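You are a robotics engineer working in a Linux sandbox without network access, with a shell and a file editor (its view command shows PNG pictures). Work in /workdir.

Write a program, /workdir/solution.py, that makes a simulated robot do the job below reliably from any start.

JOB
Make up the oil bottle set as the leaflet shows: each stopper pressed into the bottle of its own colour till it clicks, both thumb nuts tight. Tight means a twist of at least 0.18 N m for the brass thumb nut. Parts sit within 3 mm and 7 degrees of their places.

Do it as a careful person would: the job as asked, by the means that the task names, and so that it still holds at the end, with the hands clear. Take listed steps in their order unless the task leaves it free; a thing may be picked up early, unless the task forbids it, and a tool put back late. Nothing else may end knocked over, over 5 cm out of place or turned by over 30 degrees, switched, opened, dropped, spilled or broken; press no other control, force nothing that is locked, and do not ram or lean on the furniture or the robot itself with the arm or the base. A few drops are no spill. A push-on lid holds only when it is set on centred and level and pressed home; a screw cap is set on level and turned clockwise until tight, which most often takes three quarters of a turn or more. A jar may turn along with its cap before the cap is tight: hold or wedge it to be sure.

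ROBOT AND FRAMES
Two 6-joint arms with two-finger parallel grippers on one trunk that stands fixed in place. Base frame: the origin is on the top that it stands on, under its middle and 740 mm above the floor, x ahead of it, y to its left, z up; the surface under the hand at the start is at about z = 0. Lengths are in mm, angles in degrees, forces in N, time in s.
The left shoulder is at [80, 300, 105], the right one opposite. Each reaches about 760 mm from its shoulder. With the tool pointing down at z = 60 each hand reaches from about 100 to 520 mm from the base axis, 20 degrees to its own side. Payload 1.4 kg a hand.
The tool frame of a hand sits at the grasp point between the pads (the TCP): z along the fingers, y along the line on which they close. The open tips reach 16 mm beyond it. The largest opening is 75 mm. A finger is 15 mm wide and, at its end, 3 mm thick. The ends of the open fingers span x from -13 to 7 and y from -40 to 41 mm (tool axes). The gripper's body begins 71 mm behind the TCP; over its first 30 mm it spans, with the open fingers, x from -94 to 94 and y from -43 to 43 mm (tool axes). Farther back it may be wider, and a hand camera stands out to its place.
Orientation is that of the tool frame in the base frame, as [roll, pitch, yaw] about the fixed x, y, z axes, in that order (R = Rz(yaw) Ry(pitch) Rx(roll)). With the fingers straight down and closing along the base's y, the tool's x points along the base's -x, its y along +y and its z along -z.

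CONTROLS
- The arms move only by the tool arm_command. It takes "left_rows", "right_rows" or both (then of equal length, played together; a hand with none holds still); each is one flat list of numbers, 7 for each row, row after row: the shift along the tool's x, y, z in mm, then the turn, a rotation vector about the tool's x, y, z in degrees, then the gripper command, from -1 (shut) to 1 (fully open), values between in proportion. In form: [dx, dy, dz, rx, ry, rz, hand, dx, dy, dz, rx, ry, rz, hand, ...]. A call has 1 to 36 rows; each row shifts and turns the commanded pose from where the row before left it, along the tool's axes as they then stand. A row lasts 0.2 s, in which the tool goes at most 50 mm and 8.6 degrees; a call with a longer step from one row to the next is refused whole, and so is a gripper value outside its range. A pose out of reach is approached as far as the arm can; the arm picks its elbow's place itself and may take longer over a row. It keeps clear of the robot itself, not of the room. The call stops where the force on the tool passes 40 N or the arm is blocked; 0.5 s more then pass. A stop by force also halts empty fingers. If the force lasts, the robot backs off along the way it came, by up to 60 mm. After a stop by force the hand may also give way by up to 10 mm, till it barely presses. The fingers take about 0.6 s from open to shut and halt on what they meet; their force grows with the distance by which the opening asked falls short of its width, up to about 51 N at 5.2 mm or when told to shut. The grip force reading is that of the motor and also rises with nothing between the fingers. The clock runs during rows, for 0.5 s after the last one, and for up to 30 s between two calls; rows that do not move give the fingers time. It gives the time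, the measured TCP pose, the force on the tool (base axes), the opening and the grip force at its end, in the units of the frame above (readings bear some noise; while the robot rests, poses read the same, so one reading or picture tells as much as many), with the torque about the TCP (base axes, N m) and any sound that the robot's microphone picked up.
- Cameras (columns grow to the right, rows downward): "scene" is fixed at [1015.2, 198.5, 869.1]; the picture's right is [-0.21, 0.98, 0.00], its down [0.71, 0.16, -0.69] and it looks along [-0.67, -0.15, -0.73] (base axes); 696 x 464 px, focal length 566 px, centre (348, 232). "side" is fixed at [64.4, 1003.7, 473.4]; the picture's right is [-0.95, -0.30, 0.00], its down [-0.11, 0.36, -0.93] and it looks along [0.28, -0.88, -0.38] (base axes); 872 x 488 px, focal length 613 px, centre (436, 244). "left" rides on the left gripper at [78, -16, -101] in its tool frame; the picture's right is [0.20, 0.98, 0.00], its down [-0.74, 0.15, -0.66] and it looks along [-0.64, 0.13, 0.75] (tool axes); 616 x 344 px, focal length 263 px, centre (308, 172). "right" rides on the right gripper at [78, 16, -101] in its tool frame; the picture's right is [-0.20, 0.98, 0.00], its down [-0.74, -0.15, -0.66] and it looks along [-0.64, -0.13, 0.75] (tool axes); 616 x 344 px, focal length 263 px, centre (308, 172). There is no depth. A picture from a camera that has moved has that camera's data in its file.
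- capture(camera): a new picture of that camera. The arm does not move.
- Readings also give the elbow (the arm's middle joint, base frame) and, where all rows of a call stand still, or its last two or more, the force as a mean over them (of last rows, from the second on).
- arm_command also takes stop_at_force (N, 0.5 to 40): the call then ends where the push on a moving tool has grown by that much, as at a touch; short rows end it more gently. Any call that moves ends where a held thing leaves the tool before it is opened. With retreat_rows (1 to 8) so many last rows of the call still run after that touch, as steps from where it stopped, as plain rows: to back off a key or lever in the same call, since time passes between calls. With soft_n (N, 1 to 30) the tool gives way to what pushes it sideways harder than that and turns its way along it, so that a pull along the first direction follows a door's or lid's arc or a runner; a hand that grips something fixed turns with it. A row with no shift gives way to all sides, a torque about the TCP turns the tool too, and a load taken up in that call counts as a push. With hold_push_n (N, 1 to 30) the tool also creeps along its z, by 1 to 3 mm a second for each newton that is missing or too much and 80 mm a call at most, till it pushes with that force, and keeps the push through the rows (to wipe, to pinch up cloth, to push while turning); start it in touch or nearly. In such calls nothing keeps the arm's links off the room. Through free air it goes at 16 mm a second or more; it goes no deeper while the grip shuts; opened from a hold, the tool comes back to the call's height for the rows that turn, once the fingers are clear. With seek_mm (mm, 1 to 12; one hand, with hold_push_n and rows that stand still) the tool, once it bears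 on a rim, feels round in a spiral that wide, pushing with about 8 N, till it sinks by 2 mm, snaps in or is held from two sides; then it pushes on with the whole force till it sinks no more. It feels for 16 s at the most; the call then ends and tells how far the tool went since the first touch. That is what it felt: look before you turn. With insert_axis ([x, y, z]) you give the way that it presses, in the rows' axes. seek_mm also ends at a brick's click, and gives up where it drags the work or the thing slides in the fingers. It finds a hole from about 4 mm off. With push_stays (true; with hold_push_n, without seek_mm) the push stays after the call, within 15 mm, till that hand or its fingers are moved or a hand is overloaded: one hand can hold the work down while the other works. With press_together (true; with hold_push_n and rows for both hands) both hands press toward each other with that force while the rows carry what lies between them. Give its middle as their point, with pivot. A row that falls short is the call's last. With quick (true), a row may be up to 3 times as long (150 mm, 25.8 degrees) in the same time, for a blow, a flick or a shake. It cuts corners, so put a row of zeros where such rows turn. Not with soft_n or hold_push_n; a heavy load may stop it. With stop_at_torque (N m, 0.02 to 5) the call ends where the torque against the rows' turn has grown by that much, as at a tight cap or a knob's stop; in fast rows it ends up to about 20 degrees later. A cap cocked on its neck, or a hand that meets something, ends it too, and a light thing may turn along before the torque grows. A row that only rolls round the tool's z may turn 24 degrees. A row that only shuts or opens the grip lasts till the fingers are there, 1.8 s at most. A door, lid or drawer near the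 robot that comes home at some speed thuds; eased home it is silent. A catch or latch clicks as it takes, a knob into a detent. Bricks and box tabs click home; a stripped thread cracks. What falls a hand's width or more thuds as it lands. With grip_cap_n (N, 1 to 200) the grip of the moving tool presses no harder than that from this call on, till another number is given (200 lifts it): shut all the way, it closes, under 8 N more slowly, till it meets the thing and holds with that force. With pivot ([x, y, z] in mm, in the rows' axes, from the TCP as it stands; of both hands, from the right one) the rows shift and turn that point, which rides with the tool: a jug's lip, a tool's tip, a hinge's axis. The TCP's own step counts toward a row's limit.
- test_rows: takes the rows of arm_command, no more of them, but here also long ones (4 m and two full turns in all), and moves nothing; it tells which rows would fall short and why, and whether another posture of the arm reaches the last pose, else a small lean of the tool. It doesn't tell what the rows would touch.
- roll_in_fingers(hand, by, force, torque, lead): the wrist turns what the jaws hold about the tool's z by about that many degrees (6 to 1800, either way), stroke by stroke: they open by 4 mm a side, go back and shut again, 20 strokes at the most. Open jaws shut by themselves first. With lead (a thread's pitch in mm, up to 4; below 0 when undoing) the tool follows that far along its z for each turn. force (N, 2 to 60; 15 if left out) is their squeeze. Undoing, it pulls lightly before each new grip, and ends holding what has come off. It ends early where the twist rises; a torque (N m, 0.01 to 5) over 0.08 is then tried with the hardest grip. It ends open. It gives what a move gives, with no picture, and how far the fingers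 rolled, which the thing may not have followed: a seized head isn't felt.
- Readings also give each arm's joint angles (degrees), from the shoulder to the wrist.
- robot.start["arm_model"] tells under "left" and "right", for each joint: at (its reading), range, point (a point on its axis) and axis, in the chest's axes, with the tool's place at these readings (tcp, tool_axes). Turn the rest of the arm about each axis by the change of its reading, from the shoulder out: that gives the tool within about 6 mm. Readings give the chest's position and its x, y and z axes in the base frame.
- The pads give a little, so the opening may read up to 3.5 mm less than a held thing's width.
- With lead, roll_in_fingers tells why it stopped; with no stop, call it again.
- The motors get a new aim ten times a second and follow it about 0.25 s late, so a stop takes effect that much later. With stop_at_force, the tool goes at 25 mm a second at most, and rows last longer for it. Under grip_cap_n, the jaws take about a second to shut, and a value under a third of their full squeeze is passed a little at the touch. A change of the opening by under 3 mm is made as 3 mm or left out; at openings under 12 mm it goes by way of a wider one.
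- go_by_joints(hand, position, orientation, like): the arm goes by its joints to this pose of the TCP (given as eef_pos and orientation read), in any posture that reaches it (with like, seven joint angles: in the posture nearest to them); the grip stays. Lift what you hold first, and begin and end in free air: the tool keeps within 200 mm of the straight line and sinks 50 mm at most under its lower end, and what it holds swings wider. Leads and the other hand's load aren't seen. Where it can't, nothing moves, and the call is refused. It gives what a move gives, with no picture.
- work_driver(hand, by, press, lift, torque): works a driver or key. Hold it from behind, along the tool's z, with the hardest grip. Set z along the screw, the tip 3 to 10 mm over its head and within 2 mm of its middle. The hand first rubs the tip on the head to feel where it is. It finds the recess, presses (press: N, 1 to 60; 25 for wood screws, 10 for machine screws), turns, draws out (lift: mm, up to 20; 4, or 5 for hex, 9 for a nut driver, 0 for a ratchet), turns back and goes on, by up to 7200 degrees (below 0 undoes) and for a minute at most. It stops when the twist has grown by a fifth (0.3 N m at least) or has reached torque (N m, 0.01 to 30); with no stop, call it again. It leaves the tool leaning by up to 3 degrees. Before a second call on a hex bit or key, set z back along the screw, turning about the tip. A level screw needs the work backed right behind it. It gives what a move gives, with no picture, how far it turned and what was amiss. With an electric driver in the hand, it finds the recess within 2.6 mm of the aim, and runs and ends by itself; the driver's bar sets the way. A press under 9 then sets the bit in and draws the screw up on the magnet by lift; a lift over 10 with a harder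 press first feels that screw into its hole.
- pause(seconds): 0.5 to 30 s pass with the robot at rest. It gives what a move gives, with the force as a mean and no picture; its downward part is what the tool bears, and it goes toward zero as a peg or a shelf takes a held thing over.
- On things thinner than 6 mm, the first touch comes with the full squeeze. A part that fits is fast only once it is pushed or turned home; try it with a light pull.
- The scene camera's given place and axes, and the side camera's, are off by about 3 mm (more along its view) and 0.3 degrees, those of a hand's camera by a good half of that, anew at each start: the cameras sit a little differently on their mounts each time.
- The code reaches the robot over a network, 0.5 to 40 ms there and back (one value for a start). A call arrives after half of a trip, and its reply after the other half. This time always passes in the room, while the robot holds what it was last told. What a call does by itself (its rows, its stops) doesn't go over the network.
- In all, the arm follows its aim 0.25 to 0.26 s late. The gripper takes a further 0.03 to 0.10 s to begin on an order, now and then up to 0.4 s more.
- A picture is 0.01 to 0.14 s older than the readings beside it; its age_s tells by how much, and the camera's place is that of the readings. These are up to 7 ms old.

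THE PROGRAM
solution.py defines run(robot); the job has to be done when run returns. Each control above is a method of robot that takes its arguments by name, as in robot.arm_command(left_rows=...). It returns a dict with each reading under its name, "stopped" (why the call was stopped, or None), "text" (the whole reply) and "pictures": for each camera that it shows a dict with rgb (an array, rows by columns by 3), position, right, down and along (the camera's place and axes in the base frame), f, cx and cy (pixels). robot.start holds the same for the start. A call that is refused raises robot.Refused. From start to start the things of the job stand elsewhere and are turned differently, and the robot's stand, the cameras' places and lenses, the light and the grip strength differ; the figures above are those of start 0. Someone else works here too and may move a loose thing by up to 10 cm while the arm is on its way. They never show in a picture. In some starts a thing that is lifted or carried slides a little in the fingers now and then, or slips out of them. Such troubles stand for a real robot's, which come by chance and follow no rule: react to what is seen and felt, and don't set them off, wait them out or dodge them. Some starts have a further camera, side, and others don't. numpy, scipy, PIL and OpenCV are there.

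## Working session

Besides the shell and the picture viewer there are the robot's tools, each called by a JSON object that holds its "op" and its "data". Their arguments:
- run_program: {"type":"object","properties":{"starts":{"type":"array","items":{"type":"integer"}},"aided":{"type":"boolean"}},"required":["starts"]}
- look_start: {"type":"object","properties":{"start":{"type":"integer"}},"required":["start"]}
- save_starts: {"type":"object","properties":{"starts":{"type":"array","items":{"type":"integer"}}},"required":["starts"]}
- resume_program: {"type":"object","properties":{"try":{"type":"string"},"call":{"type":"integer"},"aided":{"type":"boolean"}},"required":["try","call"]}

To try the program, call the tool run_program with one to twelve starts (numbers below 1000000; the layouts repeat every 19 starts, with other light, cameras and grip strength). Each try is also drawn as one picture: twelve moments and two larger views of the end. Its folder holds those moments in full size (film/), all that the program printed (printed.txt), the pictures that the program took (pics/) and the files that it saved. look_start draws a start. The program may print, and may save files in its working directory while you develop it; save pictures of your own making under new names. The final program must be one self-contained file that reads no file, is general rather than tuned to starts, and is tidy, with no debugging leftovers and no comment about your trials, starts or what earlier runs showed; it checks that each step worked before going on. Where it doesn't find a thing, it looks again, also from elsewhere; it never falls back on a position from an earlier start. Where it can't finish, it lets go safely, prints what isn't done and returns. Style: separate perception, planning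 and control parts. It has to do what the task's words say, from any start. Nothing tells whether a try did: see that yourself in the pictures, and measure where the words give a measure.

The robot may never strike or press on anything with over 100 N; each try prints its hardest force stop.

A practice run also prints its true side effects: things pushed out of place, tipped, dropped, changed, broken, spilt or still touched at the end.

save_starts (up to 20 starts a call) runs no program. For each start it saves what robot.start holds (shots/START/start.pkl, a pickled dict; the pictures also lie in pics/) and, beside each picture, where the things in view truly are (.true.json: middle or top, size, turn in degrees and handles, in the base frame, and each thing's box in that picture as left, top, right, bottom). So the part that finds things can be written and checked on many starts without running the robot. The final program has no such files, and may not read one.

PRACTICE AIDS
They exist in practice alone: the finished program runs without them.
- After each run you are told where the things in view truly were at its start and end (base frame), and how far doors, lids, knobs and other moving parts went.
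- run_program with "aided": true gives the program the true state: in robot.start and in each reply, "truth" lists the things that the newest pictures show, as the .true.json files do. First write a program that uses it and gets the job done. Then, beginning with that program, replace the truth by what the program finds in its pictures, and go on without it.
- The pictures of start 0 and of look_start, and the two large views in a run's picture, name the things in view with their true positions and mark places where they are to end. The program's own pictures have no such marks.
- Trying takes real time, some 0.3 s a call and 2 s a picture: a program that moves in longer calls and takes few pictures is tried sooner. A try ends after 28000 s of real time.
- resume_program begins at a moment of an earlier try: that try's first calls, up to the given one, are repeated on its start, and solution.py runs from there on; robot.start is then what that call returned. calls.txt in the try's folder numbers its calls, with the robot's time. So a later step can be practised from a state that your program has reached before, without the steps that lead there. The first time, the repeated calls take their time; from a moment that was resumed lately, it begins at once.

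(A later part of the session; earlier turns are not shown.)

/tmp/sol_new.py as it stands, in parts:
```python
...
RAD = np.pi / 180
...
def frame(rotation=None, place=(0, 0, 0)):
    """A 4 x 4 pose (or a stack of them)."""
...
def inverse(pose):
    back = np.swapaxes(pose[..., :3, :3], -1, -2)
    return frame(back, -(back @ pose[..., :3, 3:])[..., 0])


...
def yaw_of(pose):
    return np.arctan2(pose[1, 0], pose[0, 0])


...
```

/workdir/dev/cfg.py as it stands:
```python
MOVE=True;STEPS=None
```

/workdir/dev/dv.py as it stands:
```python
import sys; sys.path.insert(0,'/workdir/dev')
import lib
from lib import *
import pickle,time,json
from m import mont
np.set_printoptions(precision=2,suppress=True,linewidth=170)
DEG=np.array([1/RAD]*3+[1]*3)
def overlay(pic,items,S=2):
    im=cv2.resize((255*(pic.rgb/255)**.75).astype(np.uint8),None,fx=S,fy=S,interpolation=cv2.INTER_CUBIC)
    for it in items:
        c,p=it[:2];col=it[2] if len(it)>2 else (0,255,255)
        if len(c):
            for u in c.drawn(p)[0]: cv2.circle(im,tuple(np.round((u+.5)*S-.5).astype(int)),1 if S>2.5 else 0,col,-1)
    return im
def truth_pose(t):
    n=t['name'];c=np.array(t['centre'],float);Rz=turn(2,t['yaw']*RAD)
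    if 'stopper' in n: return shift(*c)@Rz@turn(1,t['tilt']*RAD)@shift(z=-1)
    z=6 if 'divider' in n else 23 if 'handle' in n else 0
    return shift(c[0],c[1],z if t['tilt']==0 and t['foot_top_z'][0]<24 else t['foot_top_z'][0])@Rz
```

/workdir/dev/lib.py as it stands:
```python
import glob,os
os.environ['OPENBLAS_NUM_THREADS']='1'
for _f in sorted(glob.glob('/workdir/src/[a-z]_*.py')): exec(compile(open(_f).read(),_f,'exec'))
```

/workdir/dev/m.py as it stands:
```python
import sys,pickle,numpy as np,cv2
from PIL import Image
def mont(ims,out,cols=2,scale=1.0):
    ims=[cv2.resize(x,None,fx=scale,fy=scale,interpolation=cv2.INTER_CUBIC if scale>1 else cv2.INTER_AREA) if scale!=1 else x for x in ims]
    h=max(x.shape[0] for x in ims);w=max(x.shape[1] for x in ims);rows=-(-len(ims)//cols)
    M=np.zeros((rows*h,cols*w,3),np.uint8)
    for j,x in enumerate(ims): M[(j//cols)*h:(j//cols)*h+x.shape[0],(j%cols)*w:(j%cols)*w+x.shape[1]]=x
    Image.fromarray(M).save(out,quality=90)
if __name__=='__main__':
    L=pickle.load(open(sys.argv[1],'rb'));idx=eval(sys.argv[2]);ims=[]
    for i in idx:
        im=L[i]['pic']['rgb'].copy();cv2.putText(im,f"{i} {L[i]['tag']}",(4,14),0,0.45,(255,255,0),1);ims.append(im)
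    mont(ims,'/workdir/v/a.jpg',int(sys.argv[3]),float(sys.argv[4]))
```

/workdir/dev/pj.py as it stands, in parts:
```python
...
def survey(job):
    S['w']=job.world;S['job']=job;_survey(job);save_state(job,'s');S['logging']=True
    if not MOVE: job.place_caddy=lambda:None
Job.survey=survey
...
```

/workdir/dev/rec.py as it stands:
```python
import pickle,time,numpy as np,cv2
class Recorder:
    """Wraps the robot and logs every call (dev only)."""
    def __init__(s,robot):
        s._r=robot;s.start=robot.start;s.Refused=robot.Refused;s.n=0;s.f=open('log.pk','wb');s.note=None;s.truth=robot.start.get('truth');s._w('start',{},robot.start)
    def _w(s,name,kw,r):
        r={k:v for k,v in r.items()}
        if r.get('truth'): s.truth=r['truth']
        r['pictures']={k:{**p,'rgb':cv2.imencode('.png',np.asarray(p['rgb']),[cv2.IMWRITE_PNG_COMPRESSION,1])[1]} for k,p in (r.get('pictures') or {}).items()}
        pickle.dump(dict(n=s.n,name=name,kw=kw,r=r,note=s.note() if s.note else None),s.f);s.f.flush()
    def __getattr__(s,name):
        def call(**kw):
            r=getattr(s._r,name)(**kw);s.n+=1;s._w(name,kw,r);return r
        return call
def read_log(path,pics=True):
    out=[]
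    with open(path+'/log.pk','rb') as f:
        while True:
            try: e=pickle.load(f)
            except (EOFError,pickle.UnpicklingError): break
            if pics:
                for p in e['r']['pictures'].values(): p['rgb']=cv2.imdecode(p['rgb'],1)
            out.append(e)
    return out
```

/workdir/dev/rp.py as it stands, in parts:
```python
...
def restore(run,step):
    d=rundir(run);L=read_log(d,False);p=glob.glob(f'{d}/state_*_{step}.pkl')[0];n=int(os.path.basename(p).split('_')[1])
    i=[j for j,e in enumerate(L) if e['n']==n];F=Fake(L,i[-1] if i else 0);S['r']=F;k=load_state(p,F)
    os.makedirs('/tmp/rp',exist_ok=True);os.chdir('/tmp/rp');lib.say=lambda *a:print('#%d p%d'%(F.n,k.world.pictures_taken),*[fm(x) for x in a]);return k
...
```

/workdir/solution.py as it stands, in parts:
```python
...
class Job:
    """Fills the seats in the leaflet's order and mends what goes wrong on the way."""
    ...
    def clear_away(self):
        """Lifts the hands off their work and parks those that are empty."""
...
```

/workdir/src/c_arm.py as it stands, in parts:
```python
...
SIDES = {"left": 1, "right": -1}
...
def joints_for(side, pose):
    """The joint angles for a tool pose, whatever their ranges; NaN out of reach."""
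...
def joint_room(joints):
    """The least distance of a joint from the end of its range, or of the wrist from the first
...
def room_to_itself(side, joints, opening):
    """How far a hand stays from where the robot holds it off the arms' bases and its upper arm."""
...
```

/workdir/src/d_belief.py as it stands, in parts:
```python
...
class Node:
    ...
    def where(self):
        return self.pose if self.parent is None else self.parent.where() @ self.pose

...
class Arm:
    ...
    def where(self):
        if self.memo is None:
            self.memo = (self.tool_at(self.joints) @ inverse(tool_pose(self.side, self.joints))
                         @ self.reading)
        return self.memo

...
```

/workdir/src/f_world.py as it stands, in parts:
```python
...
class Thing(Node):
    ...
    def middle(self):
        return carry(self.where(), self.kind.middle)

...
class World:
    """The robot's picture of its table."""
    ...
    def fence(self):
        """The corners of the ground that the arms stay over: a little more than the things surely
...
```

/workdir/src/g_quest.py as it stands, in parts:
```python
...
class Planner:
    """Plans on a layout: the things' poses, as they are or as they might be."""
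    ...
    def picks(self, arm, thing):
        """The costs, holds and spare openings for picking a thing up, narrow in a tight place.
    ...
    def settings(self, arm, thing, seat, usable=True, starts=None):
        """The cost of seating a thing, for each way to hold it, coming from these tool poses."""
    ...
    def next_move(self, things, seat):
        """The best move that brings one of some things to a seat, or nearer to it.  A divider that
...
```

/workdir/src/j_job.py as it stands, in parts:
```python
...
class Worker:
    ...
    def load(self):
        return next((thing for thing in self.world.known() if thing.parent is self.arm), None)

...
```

View /workdir/runs/041_start1000/film.png

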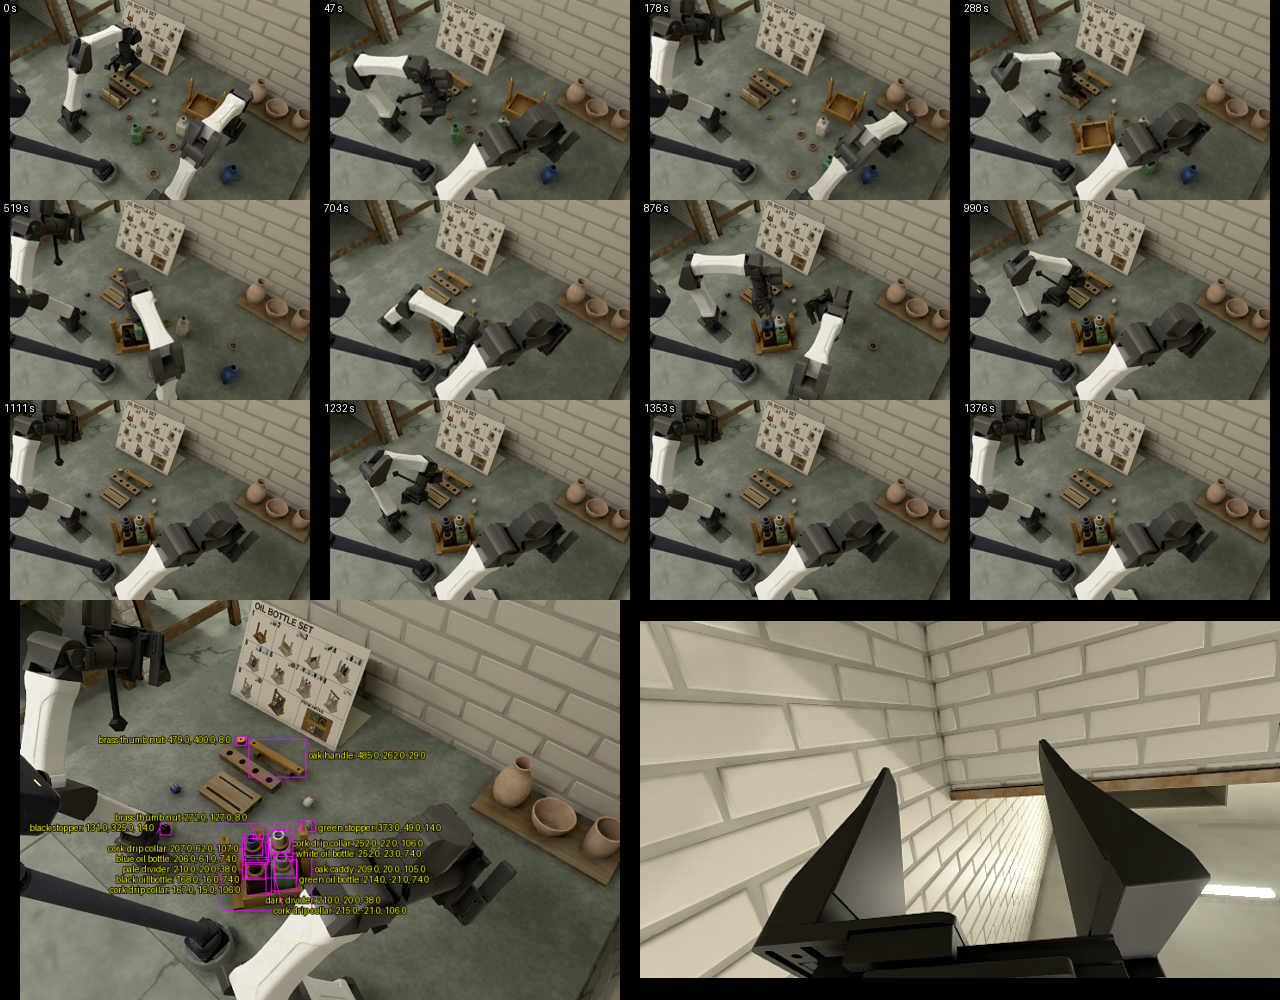

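View /workdir/runs/041_start1002/film.png

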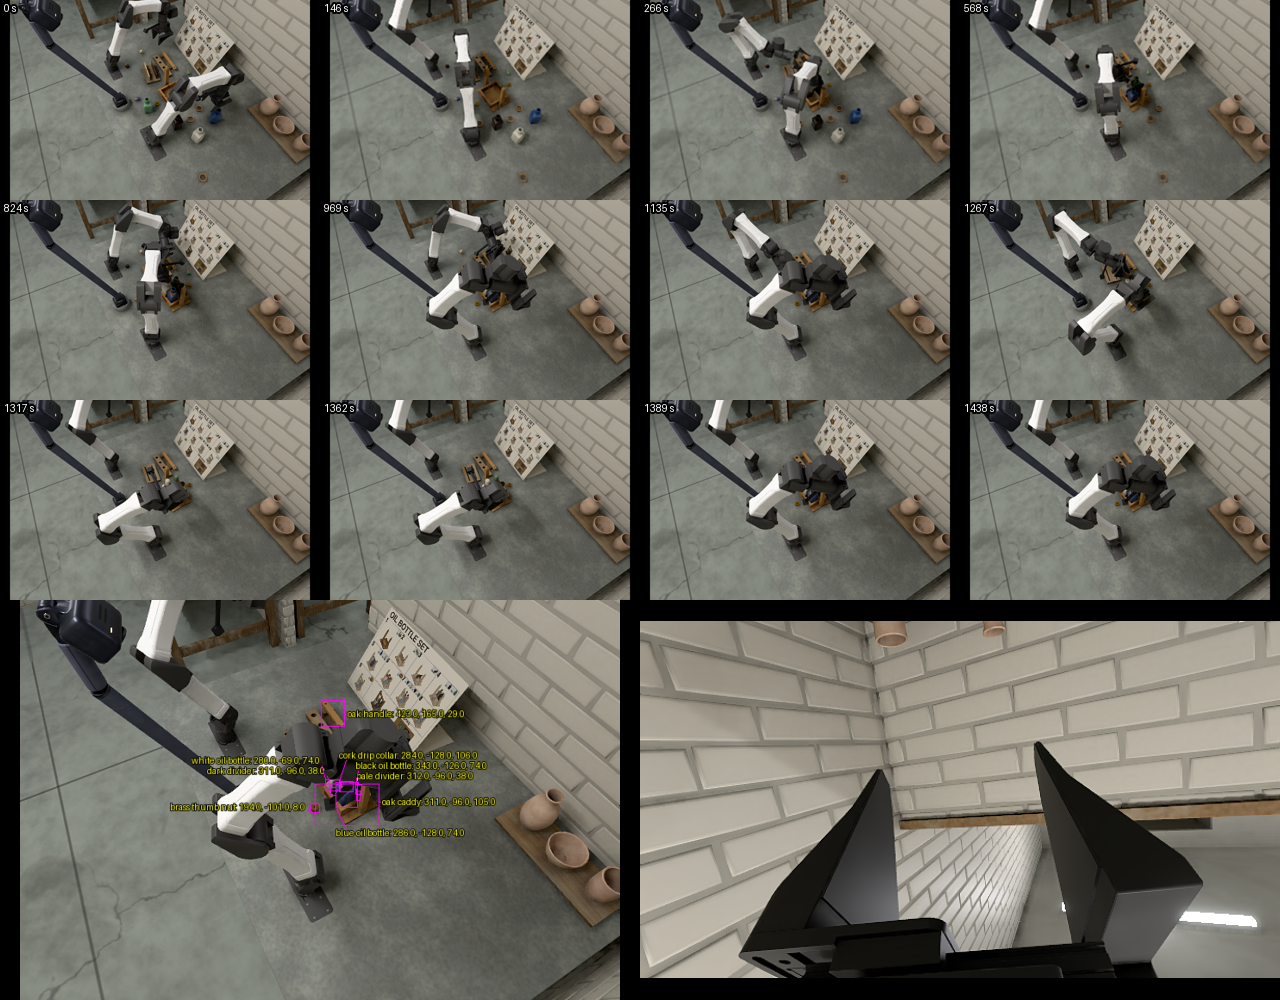

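```bash
cd /workdir; for s in 1000 1001 1002 1003; do stat -c '%y %n' runs/041_start$s/solution.py runs/041_start$s/film.png; done; ls -la --time-style=full-iso runs/041_start1000/pics | sed -n '4,5p;$p'; ls runs/041_start1000/pics | tail -40 | grep png | tr '\n' ' '; cat runs/041_start1000/pics/$(ls runs/041_start1000/pics | grep json | tail -8 | head -1); cat dev/mock.py; cat dev/rp.py; cat dev/dbg.py
```

```text
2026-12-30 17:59:53.778574468 +0000 runs/041_start1000/solution.py
1970-01-01 00:00:00.000000000 +0000 runs/041_start1000/film.png
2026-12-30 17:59:54.787013051 +0000 runs/041_start1001/solution.py
1970-01-01 00:00:00.000000000 +0000 runs/041_start1001/film.png
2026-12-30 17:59:54.117208783 +0000 runs/041_start1002/solution.py
1970-01-01 00:00:00.000000000 +0000 runs/041_start1002/film.png
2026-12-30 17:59:54.548771876 +0000 runs/041_start1003/solution.py
1970-01-01 00:00:00.000000000 +0000 runs/041_start1003/film.png
-rw-r--r-- 1 agent agent    194 1970-01-01 00:00:00.000000000 +0000 000_left.json
-rw-r--r-- 1 agent agent 319275 1970-01-01 00:00:00.000000000 +0000 000_left.png
-rw-r--r-- 1 agent agent 706090 1970-01-01 00:00:00.000000000 +0000 763_side.png
718_left.png 723_scene.png 724_side.png 726_scene.png 727_side.png 730_left.png 733_right.png 736_left.png 739_left.png 741_left.png 743_left.png 747_left.png 751_scene.png 752_side.png 754_scene.png 755_side.png 758_left.png 761_right.png 762_scene.png 763_side.png {"position": [-135.3, -425.7, 1023.3], "right": [0.6399, -0.7685, 0.0], "down": [-0.6108, -0.5085, -0.6069], "along": [0.4664, 0.3883, -0.7948], "f": 555.5, "cx": 348.0, "cy": 232.0, "age_s": 0.041}"""mock.py "[(layout,seed),...]" : the whole flow on a kinematic mock with perfect perception"""
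from dv import *
import types,os
LAY=pickle.load(open('/workdir/dev/lay.pkl','rb'))
LOG=[];lib.DEG=DEG
def say(*a):
    if a: LOG.append(' '.join('['+' '.join('%.0f'%v for v in x)+']' if isinstance(x,np.ndarray) else str(x) for x in a))
lib.say=say;lib.print=lambda *a:None
def gap(n,T,lay):
    b=KINDS[n].balls;p=carry(T,b[:,:3])
    return min([(KINDS[m].distance(carry(inverse(U),p))-b[:,3]/1.1).min() for m,U in lay]+[999])
def okplace(n,T,others):
    c=carry(T,KINDS[n].middle)[:2];r=np.linalg.norm(c-np.array([(60,300),(60,-300),(0,0)]),axis=1)
    big=90*(n=='caddy')
    return np.linalg.norm(np.maximum(np.abs(np.abs(c-(60,0))-(0,300))-(36,104),0))>38+big and r[2]>95+big and r[:2].min()<575 and 40+big<c[0]<590 and abs(c[1])<670 and gap(n,T,others)>(12 if 'stopper' in n or n=='nut' else 18)
def layout(i,seed):
    lay=list(LAY[i]);rnd=np.random.default_rng([i,seed])
    if seed:
        d=shift(rnd.uniform(-15,15),rnd.uniform(-50,50));lay=[(n,d@T) for n,T in lay]
    for n in {n for n in KINDS if n.split()[-1] in('bottle','stopper')}|{'collar','nut'}:
        while sum(m==n for m,_ in lay)<{'collar':4,'nut':2}.get(n,1):
            T=shift(rnd.uniform(100,500),rnd.uniform(-400,400))@KINDS[n].rests[0]
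            if okplace(n,T,lay): lay.append((n,T))
    if seed:
        for k,(n,T) in enumerate(lay):
            if n.split()[-1] in('bottle','collar','nut','stopper','caddy'):
                for _ in range(60):
                    U=moved(T,(*rnd.uniform(-100,100,2),0));U[:3,:3]=turn(2,rnd.uniform(0,6.3))[:3,:3]@U[:3,:3]
                    if okplace(n,U,lay[:k]+lay[k+1:]): lay[k]=(n,U);break
    return lay
class Rb:
    class Refused(Exception): pass
    def __init__(s,st): s.start=st
FIT=types.SimpleNamespace(matched=.9);M={}
def send(h,joints,width=None,**o):
    joints=np.array(joints);a=h.arm;w=h.world
    if not np.isfinite(joints).all(): raise Setback('out of reach')
    h.width=float(np.clip(h.width if width is None else width,0,75));k=M['job'].crew[a];M['rows']+=len(joints)+3
    load=k.load();a.opening=h.width if h.width else (k.width or 0)
    J=np.vstack([a.joints,joints]);J=np.vstack([np.linspace(p,q,int(joint_distance(p,q)/(2.5*RAD))+2)[1:] for p,q in zip(J[:-1],J[1:])])
    if len(J)>3 and 'grip_cap_n' not in o:
        work=load or (M.get('at') if k.low else None)
        sp=Planner(w).space(a,a.opening,work,bool(load) and not k.low and J[0] is not None and M.get('travel',False),[w.partner(a).joints])
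        g=sp.gaps(J[::2]);own=room_to_itself(a.side,J,round(a.opening)).min()
        if g[:,:-1].min()<-4 or own<-5: say('!!TOUCH',a.name,'%.0f own %.0f'%(g[:,:-1].min(),own),'ball',g[:,:-1].min(0).argmin(),'low',k.low,tool_pose(a.side,J[::2][g[:,:-1].min(1).argmin()])[:3,3])
    a.joints=joints[-1];a.reading=tool_pose(a.side,a.joints);a.memo=None;h.aim=a.reading.copy();return True
Hand.send=send;Hand.led=lambda h,j,push=0:j+0*np.multiply.outer(push,np.zeros(6));lib.STICKING=lib.STICKING*0
_tr=Hand.travel
def travel(h,*a,**k):
    M['travel']=True
    try: _tr(h,*a,**k)
    finally: M['travel']=False
Hand.travel=travel
_ap=Worker.approach
def approach(k,move): M['at']=move.thing;return _ap(k,move)
Worker.approach=approach
def look(w,names,*focus,**k): w.pictures_taken+=len(names);w.pictures=[None];return [t not in M['hidden'] and FIT for t in focus]
World.look=look;World.recheck=lambda w,n,t,e=2:bool(look(w,[n],t))
def inspect(j,name):
    j.world.pictures_taken+=1
    for t in j.world.things:
        if not t.found and t in M['hidden']: t.put(None,M['hidden'].pop(t),spread(1,1),spread(1,1))
Job.inspect=inspect;Job.survey=lambda j:j.look_round();Worker.press=lambda k:True
def tighten(s): s.grip(200);s.hand.glide(s.joints(0,s.span/2));return None
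Screwing.tighten=tighten
World.note_inside=World.note_bump=World.note_touch=lambda *a:None
def lower(s,end,step):
    s.hand.glide(s.worker.line(s.tool(),s.height(),max(end,-0.5),step))
Insertion.lower=lower
def make(i,seed):
    job=Job(Rb(pickle.load(open(f'/workdir/shots/{i}/start.pkl','rb'))));w=job.world;M.update(job=job,rows=0,hidden={});LOG.clear()
    for a in w.arms.values(): a.joints=parking(a.side);a.reading=tool_pose(a.side,a.joints);a.errors*=0;a.memo=None;job.crew[a].hand.aim=a.reading.copy()
    for n,T in layout(i,seed): [t for t in w.named(n) if not t.found][0].put(None,T,spread(1,1),spread(1,1))
    for n,c in (('pale divider','rack'),('dark divider','rack'),('handle','rest')):
        if w[n].found and w[c].found: w.belief.hand_over(w[n],w[c])
    job.unfold=lambda:None
    return job
def one(a):
    t0=time.process_time();job=make(*a[:2])
    if len(a)>2: exec(open('/workdir/dev/mishap.py').read(),globals());mishap(job,*a[2:])
    try: job.perform();job.attempt(job.leave)
    except Exception:
        import traceback;say('SETBACK CRASH',traceback.format_exc()[-600:])
    os.makedirs('/tmp/mock',exist_ok=True);open('/tmp/mock/%s.txt'%'_'.join(map(str,a)),'w').write('\n'.join(l for l in LOG if not l.startswith('  ') and not l.startswith('gripped')))
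    C=collections.Counter(l[8:58] if l.startswith('SETB') else l.split()[0] for l in LOG if l.startswith(('SETB','!!','winding')))
    moves=[l.split() for l in LOG if l.startswith('== ') and 'fasten' not in l]
    return '%s %s %.0fs %dmin moves %d worst %.0f %s'%(a,'ok' if not job.open_seats() else 'FAIL '+job.open_seats()[0].name,time.process_time()-t0,M['rows']/300,len(moves),max([float(m[m.index('to')-1]) for m in moves],default=0),dict(C) or '')
if __name__=='__main__':
    import multiprocessing as mp
    with mp.Pool(2,maxtasksperchild=1) as p:
        for r in p.imap(one,eval(sys.argv[1])): print(r,flush=True)
from dbg import *
from rec import read_log
import glob,dbg
class Fake:
    class Refused(Exception): pass
    def __init__(s,L,n): s.L=L;s.i=n;s.start=L[0]['r'];s.n=n
    def __getattr__(s,name):
        def call(**kw):
            s.i+=1;s.n+=1;e=s.L[s.i];assert e['name']==name,(e['name'],name,s.i);r=dict(e['r'])
            r['pictures']={k:{**p,'rgb':cv2.imdecode(p['rgb'],1)} for k,p in r['pictures'].items()};return r
        return call
def rundir(run): return sorted(glob.glob('/workdir/runs/'+run+'*'))[-1]
def restore(run,step):
    d=rundir(run);L=read_log(d,False);p=glob.glob(f'{d}/state_*_{step}.pkl')[0];n=int(os.path.basename(p).split('_')[1])
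    i=[j for j,e in enumerate(L) if e['n']==n];F=Fake(L,i[-1] if i else 0);S['r']=F;k=load_state(p,F)
    os.makedirs('/tmp/rp',exist_ok=True);os.chdir('/tmp/rp');lib.say=lambda *a:print('#%d p%d'%(F.n,k.world.pictures_taken),*[fm(x) for x in a]);return k
def aims(run):
    L=read_log(rundir(run),False);W={h:Arm(Belief(),h,L[0]['r']) for h in SIDES};A={h:W[h].reading.copy() for h in SIDES};out=[]
    for e in L[1:]:
        if e['name']!='arm_command': continue
        for h in SIDES:
            if h+'_rows' in e['kw']:
                Q=[]
                for r in np.reshape(e['kw'][h+'_rows'],(-1,7)): A[h]=nudged(A[h],np.r_[r[3:6]*RAD,r[:3]]);Q.append(joints_for(SIDES[h],A[h]))
                W[h].read(e['r']);out.append((e['n'],h,np.array(Q),joints_for(SIDES[h],W[h].reading),W[h].force,W[h].torque,e['r']))
                if e['r']['stopped']: A[h]=W[h].reading.copy()
    return out
from dv import *
import lib,os
from rec import Recorder
T0=time.time();S={'w':None,'r':None}
def fm(a): return '['+' '.join('%.1f'%v for v in a)+']' if isinstance(a,np.ndarray) else str(a)
def say(*a):
    if not a: return
    with open('say.txt','a') as f: f.write('%d #%d p%d '%(time.time()-T0,S['r'].n,S['w'].pictures_taken if S['w'] else 0)+' '.join(fm(x) for x in a)+'\n')
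lib.say=say;lib.probe=lambda s:'';lib.DEG=DEG
_look=World.look
def look(s,names,*focus,**k):
    S['w']=s;r=_look(s,names,*focus,**k);os.makedirs('ov',exist_ok=True)
    for i,p in enumerate(s.pictures):
        it=[];n=s.pictures_taken-len(names)+1+i;R=[s.verdicts[t].get(p) for t in focus]
        for t,f in zip(focus,R):
            T=s.belief.between(p.camera,t)[0];it.append((Contour(p,t.kind.shape,T,s.scenery(p,[t])),T,(0,255,255) if f else (255,0,0)))
        im=overlay(p,it,2);cv2.putText(im,'p%d '%n+' '.join('%s %s'%(t.name,'%.2f'%f.matched if f else f) for t,f in zip(focus,R)),(5,22),0,.7,(255,255,0),2)
        cv2.imwrite('ov/%d.jpg'%n,im[...,::-1],[1,85])
    return r
World.look=look
def wrap(robot):
    S['r']=Recorder(robot);return S['r']
def save_state(k,name):
    r=k.world.robot;k.world.robot=None;pic=k.world.pictures;k.world.pictures=[];k.world.verdicts={}
    for h in k.crew.values(): h.hand.robot=None
    kinds=[t.kind for t in k.world.things]
    for t in k.world.things: t.kind=None
    pickle.dump(k,open(f'state_{r.n}_{name}.pkl','wb'))
    for t,x in zip(k.world.things,kinds): t.kind=x
    k.world.robot=r;k.world.pictures=pic
    for h in k.crew.values(): h.hand.robot=r
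def load_state(path,r):
    k=pickle.load(open(path,'rb'));k.world.robot=r;r.n=int(os.path.basename(path).split('_')[1]);S['w']=k.world;k.world.pictures=[]
    for t in k.world.things: t.kind=KINDS[t.name]
    for h in k.crew.values(): h.hand.robot=r
    return k
def tr(key):
    return [(t['centre'],t['yaw'],t['tilt']) for t in S['r'].truth or [] if key in t['name']]
```

```bash
cd /workdir; stat -c '%y %n' runs/041_start100* runs/040_start5[0-5] runs/039_* runs/039_*/solution.py runs/039_*/say.txt; ls /tmp/bash_jobs.*/ -t | head -5 | while read d; do stat -c '%y %n' /tmp/bash_jobs.*/$d; done; python - <<'EOF'
import cv2,numpy as np
d='/workdir/runs/041_start1000/pics/'
I=[cv2.imread(d+n+'_left.png') for n in ('736','739','741','747')]
cv2.imwrite('/workdir/v/a.jpg',np.vstack([np.hstack(I[:2]),np.hstack(I[2:])]))
EOF
```

```text
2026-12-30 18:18:29.670804859 +0000 runs/041_start1000
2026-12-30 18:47:21.490887651 +0000 runs/041_start1001
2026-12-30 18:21:05.766812322 +0000 runs/041_start1002
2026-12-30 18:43:11.818875715 +0000 runs/041_start1003
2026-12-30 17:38:10.754689220 +0000 runs/040_start50
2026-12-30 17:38:53.110691245 +0000 runs/040_start51
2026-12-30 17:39:08.170691965 +0000 runs/040_start52
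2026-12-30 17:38:22.666689789 +0000 runs/040_start53
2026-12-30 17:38:35.842690419 +0000 runs/040_start54
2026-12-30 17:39:02.126691676 +0000 runs/040_start55
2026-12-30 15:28:48.538318137 +0000 runs/039_start42
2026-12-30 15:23:32.770303042 +0000 runs/039_start43
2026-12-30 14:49:11.874204518 +0000 runs/039_start44
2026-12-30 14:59:02.926232774 +0000 runs/039_start45
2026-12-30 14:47:01.572321063 +0000 runs/039_start42/solution.py
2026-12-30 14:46:59.875628665 +0000 runs/039_start43/solution.py
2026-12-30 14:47:02.014198310 +0000 runs/039_start44/solution.py
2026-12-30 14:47:02.334805369 +0000 runs/039_start45/solution.py
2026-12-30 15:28:17.650316661 +0000 runs/039_start42/say.txt
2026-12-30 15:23:03.850301659 +0000 runs/039_start43/say.txt
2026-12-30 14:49:06.734204272 +0000 runs/039_start44/say.txt
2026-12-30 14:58:49.838232148 +0000 runs/039_start45/say.txt
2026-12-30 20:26:09.461023205 +0000 /tmp/bash_jobs.1000/62ecbc858f7a
```

View /workdir/v/a.jpg

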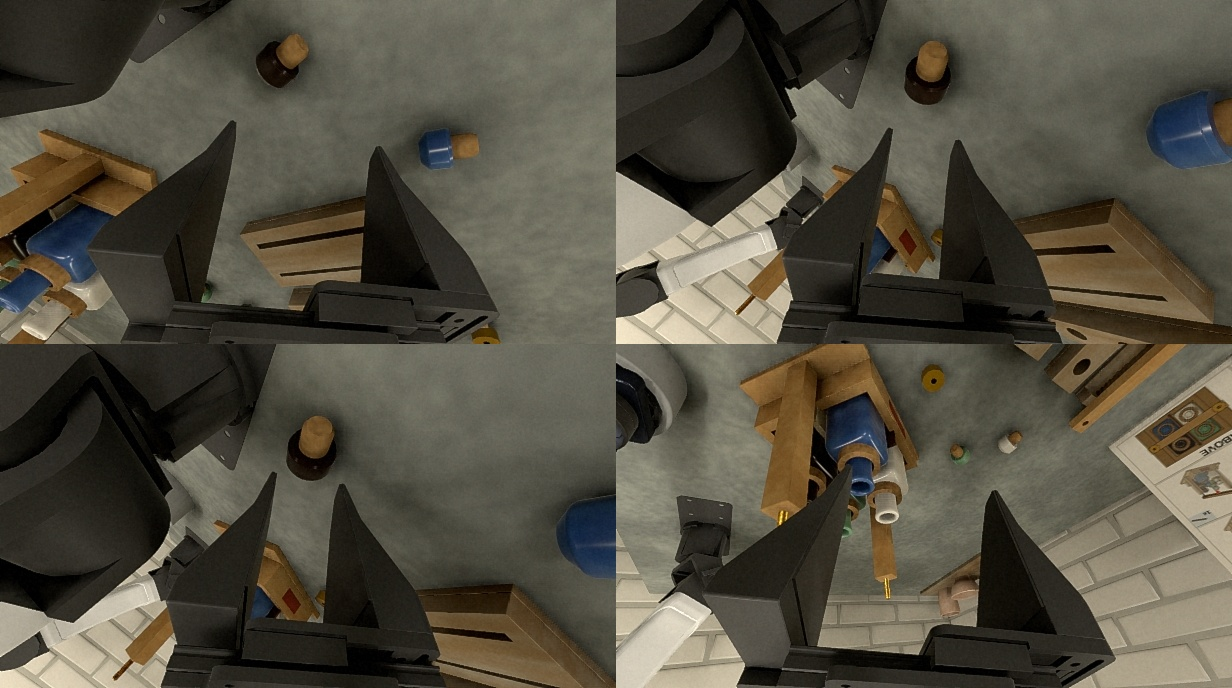

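```bash
cd /workdir; cat > /tmp/t5.py <<'EOF'
import sys;sys.path.insert(0,'/workdir/dev')
from dv import *
import json,glob,os
d=sys.argv[1];lo,hi=int(sys.argv[2]),int(sys.argv[3]);h=sys.argv[4]
def cam(j): return frame(Rotation.from_matrix(np.array([j['right'],j['down'],j['along']]).T).as_matrix(),j['position'])
st=pickle.load(open('/workdir/shots/0/start.pkl','rb'));w=World(types.SimpleNamespace(start=st)) if False else None
import types
w=World(types.SimpleNamespace(start=st));C=w.cameras[h].pose
for f in sorted(glob.glob(f'/workdir/runs/{d}/pics/*_{h}.json'),key=lambda f:int(os.path.basename(f).split('_')[0])):
    n=int(os.path.basename(f).split('_')[0])
    if lo<=n<=hi:
        T=cam(json.load(open(f)))@inverse(C);q=joints_for(SIDES[h],T)
        if T[2,3]<110: print(n,T[:3,3].round(0),'z',T[:3,2].round(2),'y',T[:3,1].round(2),(q/RAD).round(0),'room %.1f own %.1f'%(joint_room(q)/RAD,room_to_itself(SIDES[h],q,40)))
EOF
python /tmp/t5.py 041_start1000 480 763 left; cat dev/dv.py | head -30
```

```text
499 [362. -64.  77.] z [-0.02 -0.16 -0.99] y [-0.72  0.69 -0.09] [-42.  42. -30. -17.  -7.  89.] room 15.1 own 194.5
502 [371. -47.  68.] z [-0.02 -0.11 -0.99] y [-0.73  0.68 -0.06] [-41.  43. -30. -16.  -6.  88.] room 14.2 own 193.0
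504 [372. -45.  41.] z [-0.03 -0.1  -0.99] y [-0.73  0.68 -0.05] [-40.  43. -25. -21.  -5.  87.] room 19.3 own 201.1
506 [372. -47.  25.] z [-0.02 -0.11 -0.99] y [-0.73  0.68 -0.06] [-41.  44. -22. -25.  -5.  88.] room 23.1 own 206.9
511 [373. -48.  60.] z [-0.02 -0.11 -0.99] y [-0.73  0.68 -0.05] [-41.  43. -29. -17.  -5.  88.] room 15.0 own 194.3
579 [198. 347.  73.] z [-0.46  0.39 -0.8 ] y [ 0.86 -0.04 -0.51] [-16.   2.  39.  -7.  14. -78.] room 4.6 own 41.4
582 [167. 324.  62.] z [-0.52  0.23 -0.82] y [ 0.85  0.22 -0.48] [-16.   2.  41.  -8.   4. -63.] room 6.5 own 24.4
584 [155. 322.  40.] z [-0.53  0.22 -0.82] y [ 0.85  0.24 -0.48] [-17.   2.  47. -14.   3. -62.] room 12.3 own 13.2
586 [144. 319.  22.] z [-0.52  0.23 -0.83] y [ 0.85  0.24 -0.47] [-19.   3.  51. -19.   3. -60.] room 17.5 own 5.2
606 [189. 338.  69.] z [-0.46  0.27 -0.85] y [ 0.89  0.2  -0.41] [-13.   1.  39.  -9.   9. -66.] room 6.7 own 42.1
609 [167. 326.  61.] z [-0.53  0.21 -0.82] y [ 0.85  0.24 -0.48] [-14.   2.  42.  -9.   4. -64.] room 6.7 own 24.5
611 [155. 322.  40.] z [-0.53  0.2  -0.82] y [ 0.84  0.24 -0.48] [-16.   2.  46. -14.   3. -62.] room 12.1 own 13.8
613 [144. 319.  22.] z [-0.52  0.22 -0.82] y [ 0.85  0.24 -0.47] [-19.   3.  51. -19.   2. -60.] room 17.4 own 5.5
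632 [204. 312.  63.] z [-0.37  0.39 -0.84] y [-0.93 -0.23  0.3 ] [ -4.  -5.  37.  -7.  21. 108.] room 4.7 own 50.4
635 [162. 324.  46.] z [-0.52  0.5  -0.69] y [-0.85 -0.24  0.47] [ -6.   1.  43.  -4.  26. 112.] room 2.2 own 18.6
637 [157. 323.  38.] z [-0.53  0.5  -0.69] y [-0.85 -0.24  0.48] [ -7.   1.  45.  -6.  25. 112.] room 4.0 own 15.1
639 [146. 320.  20.] z [-0.52  0.51 -0.69] y [-0.85 -0.24  0.46] [ -9.   1.  50. -11.  25. 114.] room 3.8 own 6.7
657 [195. 341.  65.] z [-0.52  0.13 -0.84] y [ 0.82 -0.21 -0.54] [ -6.   0.  37.  -5.   4. -96.] room 3.1 own 40.0
661 [165. 335.  60.] z [-0.46 -0.16 -0.87] y [-0.84 -0.25  0.49] [32. -4. 41. -8.  6. 77.] room 6.2 own 24.3
663 [154. 332.  39.] z [-0.46 -0.17 -0.87] y [-0.83 -0.26  0.49] [ 33.  -4.  46. -14.   6.  76.] room 11.5 own 13.6
665 [154. 334.  40.] z [-0.46 -0.16 -0.87] y [-0.83 -0.26  0.48] [ 33.  -4.  46. -13.   7.  76.] room 11.4 own 14.2
667 [143. 331.  20.] z [-0.45 -0.16 -0.88] y [-0.84 -0.26  0.48] [ 35.  -5.  51. -19.   7.  75.] room 16.9 own 4.6
686 [185. 337.  64.] z [-0.46  0.16 -0.87] y [ 0.88  0.21 -0.42] [ -9.  -1.  40. -10.   5. -70.] room 7.7 own 39.1
689 [168. 328.  61.] z [-0.51  0.12 -0.85] y [ 0.85  0.24 -0.47] [-10.  -1.  41.  -9.   2. -67.] room 6.9 own 25.4
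691 [154. 323.  40.] z [-0.52  0.11 -0.85] y [ 0.84  0.24 -0.48] [-11.  -0.  47. -14.   0. -66.] room 12.1 own 12.7
693 [143. 320.  23.] z [-0.51  0.12 -0.85] y [ 0.85  0.25 -0.47] [-14.  -1.  51. -19.  -0. -64.] room 17.2 own 3.4
711 [209. 316.  65.] z [-0.33  0.41 -0.85] y [-0.93 -0.26  0.24] [ -4.  -7.  37.  -7.  23. 110.] room 5.2 own 52.8
714 [162. 324.  46.] z [-0.52  0.5  -0.69] y [-0.85 -0.24  0.47] [ -7.   1.  43.  -4.  26. 112.] room 2.2 own 18.3
716 [155. 323.  38.] z [-0.53  0.5  -0.69] y [-0.85 -0.24  0.47] [ -7.   1.  46.  -6.  26. 112.] room 4.0 own 13.6
718 [146. 320.  21.] z [-0.51  0.51 -0.69] y [-0.85 -0.24  0.46] [ -9.   1.  50. -10.  25. 114.] room 3.7 own 6.3
736 [181. 346.  80.] z [-0.18 -0.17 -0.97] y [ 0.58  0.78 -0.24] [ 14. -13.  38. -13.  -7. -52.] room 10.9 own 37.1
739 [166. 335.  60.] z [-0.34 -0.46 -0.82] y [ 0.83  0.26 -0.49] [ 22.  -4.  40.  -5. -17. -95.] room 3.0 own 24.5
741 [153. 332.  40.] z [-0.35 -0.47 -0.81] y [ 0.83  0.25 -0.5 ] [ 23.  -4.  46. -10. -17. -95.] room 7.5 own 13.2
743 [143. 329.  24.] z [-0.34 -0.47 -0.82] y [ 0.83  0.26 -0.49] [ 24.  -5.  50. -14. -17. -96.] room 12.0 own 5.3
import sys; sys.path.insert(0,'/workdir/dev')
import lib
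from lib import *
import pickle,time,json
from m import mont
np.set_printoptions(precision=2,suppress=True,linewidth=170)
DEG=np.array([1/RAD]*3+[1]*3)
def overlay(pic,items,S=2):
    im=cv2.resize((255*(pic.rgb/255)**.75).astype(np.uint8),None,fx=S,fy=S,interpolation=cv2.INTER_CUBIC)
    for it in items:
        c,p=it[:2];col=it[2] if len(it)>2 else (0,255,255)
        if len(c):
            for u in c.drawn(p)[0]: cv2.circle(im,tuple(np.round((u+.5)*S-.5).astype(int)),1 if S>2.5 else 0,col,-1)
    return im
def truth_pose(t):
    n=t['name'];c=np.array(t['centre'],float);Rz=turn(2,t['yaw']*RAD)
    if 'stopper' in n: return shift(*c)@Rz@turn(1,t['tilt']*RAD)@shift(z=-1)
    z=6 if 'divider' in n else 23 if 'handle' in n else 0
    return shift(c[0],c[1],z if t['tilt']==0 and t['foot_top_z'][0]<24 else t['foot_top_z'][0])@Rz
```

```bash
cd /workdir; python - <<'EOF'
import cv2,numpy as np
d='/workdir/runs/041_start1000/pics/'
I=[cv2.imread(d+n+'_left.png')[:260,100:500] for n in ('586','613','639','667','693','743')]
cv2.imwrite('/workdir/v/a.jpg',np.vstack([np.hstack(I[:3]),np.hstack(I[3:])]))
EOF
```

```text
(no output)
```

View /workdir/v/a.jpg

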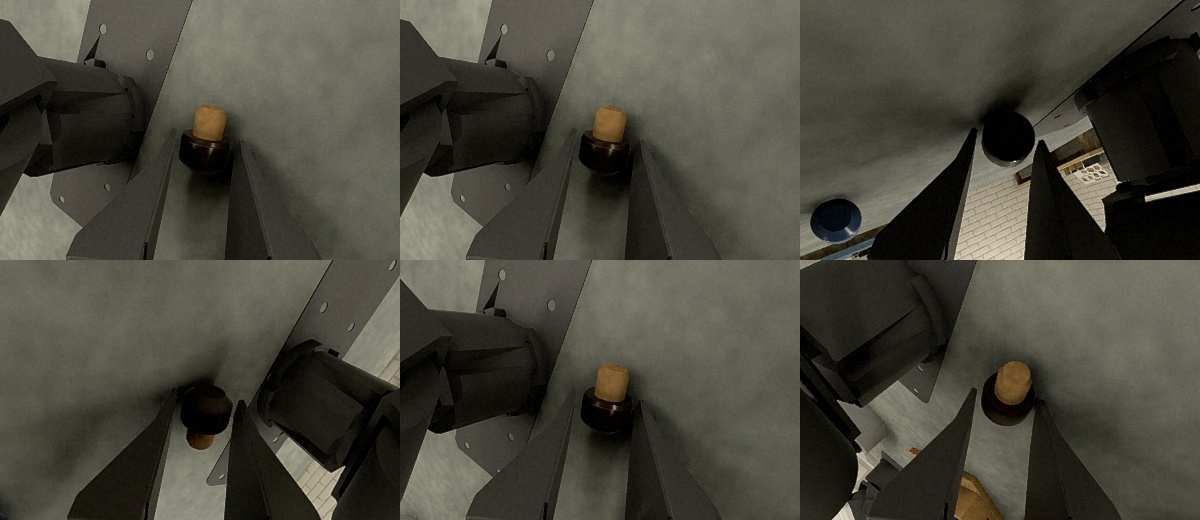

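```bash
cd /workdir; cp solution.py /tmp/solution_041.py; printf "import sys; sys.path.insert(0,'/workdir/dev')\nfrom pj import run\n" > solution.py; cat > dev/exp.py <<'EOF'
STEPS=[10] if '1000' in os.getcwd() else [14];MOVE=False
Job.review=lambda job:None
def attempt(self, step, *arguments):
    for tries in range(3):
        try:
            if tries: self.clear_away()
            step(*arguments);return True
        except Setback as setback: say("SETBACK", setback)
    return False
Job.attempt=attempt
EOF
```

```text
(no output)
```

{"op": "run_program", "data": {"starts": [1000,1002], "aided": true}}

```text
start 1000: the program crashed; ended at 58 s after 18 calls; force stops 0; side effects: none; picture: runs/042_start1000/film.png
truly, at the start (base frame, mm): oak caddy middle [556.0, -128.0, 105.0], turned 99.0 degrees; pale divider middle [293.0, 274.0, 34.0], turned -88.0 degrees; dark divider middle [341.0, 275.0, 34.0], turned -88.0 degrees; oak handle middle [485.0, 262.0, 29.0], turned -87.0 degrees; green oil bottle middle [212.0, 11.0, 64.0], turned 131.0 degrees; cork drip collar middle [292.0, 6.0, 6.0], turned 101.0 degrees; black oil bottle middle [373.0, -258.0, 64.0], turned -119.0 degrees; cork drip collar middle [301.0, -59.0, 6.0], turned 153.0 degrees; white oil bottle middle [381.0, -127.0, 64.0], turned -79.0 degrees; cork drip collar middle [291.0, -143.0, 6.0], turned 97.0 degrees; blue oil bottle middle [323.0, -412.0, 64.0], turned -37.0 degrees; cork drip collar middle [135.0, -160.0, 6.0], turned -159.0 degrees; brass thumb nut middle [272.0, 127.0, 8.0], turned -27.0 degrees; brass thumb nut middle [479.0, 400.0, 8.0], turned 93.0 degrees; green stopper middle [373.0, 49.0, 14.0], turned -107.0 degrees; black stopper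 middle [140.0, 327.0, 14.0], turned -159.0 degrees
truly, at the end (base frame, mm): oak caddy middle [556.0, -128.0, 105.0], turned 99.0 degrees; pale divider middle [293.0, 274.0, 34.0], turned -88.0 degrees; dark divider middle [341.0, 275.0, 34.0], turned -88.0 degrees; oak handle middle [485.0, 262.0, 29.0], turned -87.0 degrees; green oil bottle middle [212.0, 11.0, 64.0], turned 131.0 degrees; cork drip collar middle [292.0, 6.0, 6.0], turned 101.0 degrees; black oil bottle middle [373.0, -258.0, 64.0], turned -119.0 degrees; cork drip collar middle [301.0, -59.0, 6.0], turned 153.0 degrees; white oil bottle middle [381.0, -127.0, 64.0], turned -79.0 degrees; cork drip collar middle [291.0, -143.0, 6.0], turned 97.0 degrees; blue oil bottle middle [323.0, -412.0, 64.0], turned -37.0 degrees; cork drip collar middle [135.0, -160.0, 6.0], turned -159.0 degrees; brass thumb nut middle [272.0, 127.0, 8.0], turned -27.0 degrees; brass thumb nut middle [479.0, 400.0, 8.0], turned 93.0 degrees; green stopper middle [373.0, 49.0, 14.0], turned -107.0 degrees; black stopper middle [140.0, 327.0, 14.0], turned -159.0 degrees
Traceback (most recent call last):
  File "/workdir/dev/pj.py", line 17, in run
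    robot=wrap(robot);lib.run(robot)
                      ~~~~~~~^^^^^^^
  File "/workdir/src/k_flow.py", line 270, in run
    job.perform()
    ~~~~~~~~~~~^^
  File "/workdir/src/k_flow.py", line 257, in perform
    if not self.open_seats() or not self.attempt(self.complete, self.open_seats()[0]):
                                    ~~~~~~~~~~~~^^^^^^^^^^^^^^^^^^^^^^^^^^^^^^^^^^^^^
  File "<string>", line 7, in attempt
  File "/workdir/dev/pj.py", line 7, in complete
    if S.get('last')!=i: save_state(job,str(i));S['last']=i
                         ~~~~~~~~~~^^^^^^^^^^^^
  File "/workdir/dev/dbg.py", line 28, in save_state
    pickle.dump(k,open(f'state_{r.n}_{name}.pkl','wb'))
    ~~~~~~~~~~~^^^^^^^^^^^^^^^^^^^^^^^^^^^^^^^^^^^^^^^^
AttributeError: Can't get local object 'survey.<locals>.<lambda>'

start 1002: the program crashed; ended at 84 s after 29 calls; force stops 0; side effects: none; picture: runs/042_start1002/film.png
truly, at the start (base frame, mm): oak caddy middle [311.0, -96.0, 105.0], turned -87.0 degrees; pale divider middle [243.0, 133.0, 34.0], turned -101.0 degrees; dark divider middle [290.0, 123.0, 34.0], turned -101.0 degrees; oak handle middle [423.0, 165.0, 29.0], turned -90.0 degrees; green oil bottle middle [128.0, -110.0, 64.0], turned 73.0 degrees; cork drip collar middle [315.0, -282.0, 6.0], turned -142.0 degrees; black oil bottle middle [224.0, -281.0, 64.0], turned -5.0 degrees; cork drip collar middle [399.0, -249.0, 6.0], turned -78.0 degrees; white oil bottle middle [282.0, -397.0, 64.0], turned -168.0 degrees; cork drip collar middle [145.0, -222.0, 6.0], turned 146.0 degrees; blue oil bottle middle [430.0, -351.0, 64.0], turned 68.0 degrees; cork drip collar middle [194.0, -578.0, 6.0], turned -62.0 degrees; brass thumb nut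 middle [194.0, -101.0, 8.0], turned 1.0 degrees; brass thumb nut middle [444.0, -75.0, 8.0], turned 38.0 degrees; green stopper middle [493.0, 13.0, 14.0], turned -30.0 degrees; black stopper middle [153.0, 267.0, 14.0], turned -24.0 degrees
truly, at the end (base frame, mm): oak caddy middle [311.0, -96.0, 105.0], turned -87.0 degrees; pale divider middle [243.0, 133.0, 34.0], turned -101.0 degrees; dark divider middle [290.0, 123.0, 34.0], turned -101.0 degrees; oak handle middle [423.0, 165.0, 29.0], turned -90.0 degrees; green oil bottle middle [128.0, -110.0, 64.0], turned 73.0 degrees; cork drip collar middle [315.0, -282.0, 6.0], turned -142.0 degrees; black oil bottle middle [224.0, -281.0, 64.0], turned -5.0 degrees; cork drip collar middle [399.0, -249.0, 6.0], turned -78.0 degrees; white oil bottle middle [282.0, -397.0, 64.0], turned -168.0 degrees; cork drip collar middle [145.0, -222.0, 6.0], turned 146.0 degrees; blue oil bottle middle [430.0, -350.0, 64.0], turned 68.0 degrees; cork drip collar middle [194.0, -578.0, 6.0], turned -62.0 degrees; brass thumb nut middle [194.0, -101.0, 8.0], turned 1.0 degrees; brass thumb nut middle [444.0, -75.0, 8.0], turned 38.0 degrees; green stopper middle [493.0, 13.0, 14.0], turned -30.0 degrees; black stopper middle [153.0, 267.0, 14.0], turned -24.0 degrees
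Traceback (most recent call last):
  File "/workdir/dev/pj.py", line 17, in run
    robot=wrap(robot);lib.run(robot)
                      ~~~~~~~^^^^^^^
  File "/workdir/src/k_flow.py", line 270, in run
    job.perform()
    ~~~~~~~~~~~^^
  File "/workdir/src/k_flow.py", line 257, in perform
    if not self.open_seats() or not self.attempt(self.complete, self.open_seats()[0]):
                                    ~~~~~~~~~~~~^^^^^^^^^^^^^^^^^^^^^^^^^^^^^^^^^^^^^
  File "<string>", line 7, in attempt
  File "/workdir/dev/pj.py", line 7, in complete
    if S.get('last')!=i: save_state(job,str(i));S['last']=i
                         ~~~~~~~~~~^^^^^^^^^^^^
  File "/workdir/dev/dbg.py", line 28, in save_state
    pickle.dump(k,open(f'state_{r.n}_{name}.pkl','wb'))
    ~~~~~~~~~~~^^^^^^^^^^^^^^^^^^^^^^^^^^^^^^^^^^^^^^^^
AttributeError: Can't get local object 'survey.<locals>.<lambda>'
```

```bash
cd /workdir; cut -c1-260 runs/042_start1000/say.txt | tail -40; echo; cut -c1-260 runs/042_start1002/say.txt | tail -30
```

```text
20 #9 p4 verify caddy [554.9 -133.1 104.5]
24 #11 p5 verify rest [484.2 257.9 11.5]
28 #14 p6 verify green bottle [210.8 6.9 64.0]
32 #16 p7 verify black stopper [138.3 322.3 13.3]

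22 #9 p4 verify rest [391.8 146.1 11.5]
27 #12 p5 verify blue bottle [427.4 -358.6 64.0]
31 #15 p6 verify collar [190.9 -584.6 5.5]
34 #17 p7 verify collar [397.3 -256.1 5.5]
37 #19 p8 verify green stopper [492.3 5.6 12.7]
42 #22 p9 verify rest [392.4 145.4 11.5]
```

```bash
cd /workdir; sed -i 's/if not MOVE: job.place_caddy=lambda:None/if not MOVE: Job.place_caddy=lambda job:None/' dev/pj.py; cat > /tmp/t6.py <<'EOF'
import sys;sys.path.insert(0,'/workdir/dev')
from rp import *
job=restore('042_start1002','s');w=job.world
for t in w.things: print(t.name,t.found,t.sure,t.middle().round(0),round(yaw_of(t.where())/RAD))
P=Planner(w);h=w['handle'];seat=job.seats[14]
for arm in P.arms:
    c,H,s=P.picks(arm,h);e=P.settings(arm,h,seat);print(arm.name,'picks',np.isfinite(c).sum(),c.min(),'set',np.isfinite(e).sum(),e.min(),'both',(c+e).min())
print(P.next_move([h],seat)[:3],w.fence())
EOF
python /tmp/t6.py
```

```text
caddy True True [ 310. -103.  105.] -87
rack True True [265. 122.  10.] -101
rest True False [393. 145.  11.] 90
block True True [364. 144.  12.] 90
leaflet True True [642. 114. 123.] -94
pale divider True True [242. 127.  34.] -101
dark divider True True [289. 117.  34.] -102
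handle True True [394. 145.  29.] 90
black bottle True True [ 222. -288.   64.] 79
green bottle True True [ 126. -117.   64.] -17
blue bottle True True [ 428. -359.   64.] 64
white bottle True True [ 280. -404.   64.] 103
collar True True [ 191. -585.    6.] 0
collar True True [ 313. -289.    5.] 0
collar True True [ 143. -230.    5.] 0
collar True True [ 397. -256.    5.] 0
nut True True [ 193. -108.    8.] 0
nut True True [443. -82.   8.] 0
black stopper True True [436.  83.  13.] 180
green stopper True True [492.   6.  13.] 89
blue stopper True True [ 98. -19.  13.] 150
white stopper True True [301. 334.  13.] -60
left picks 0 inf set 9 0.03545654966265727 both inf
right picks 0 inf set 24 0.06624771972947299 both inf
(inf, None, None) ((-220, np.float64(-715.746241417605)), (np.float64(650.0), 750))
```

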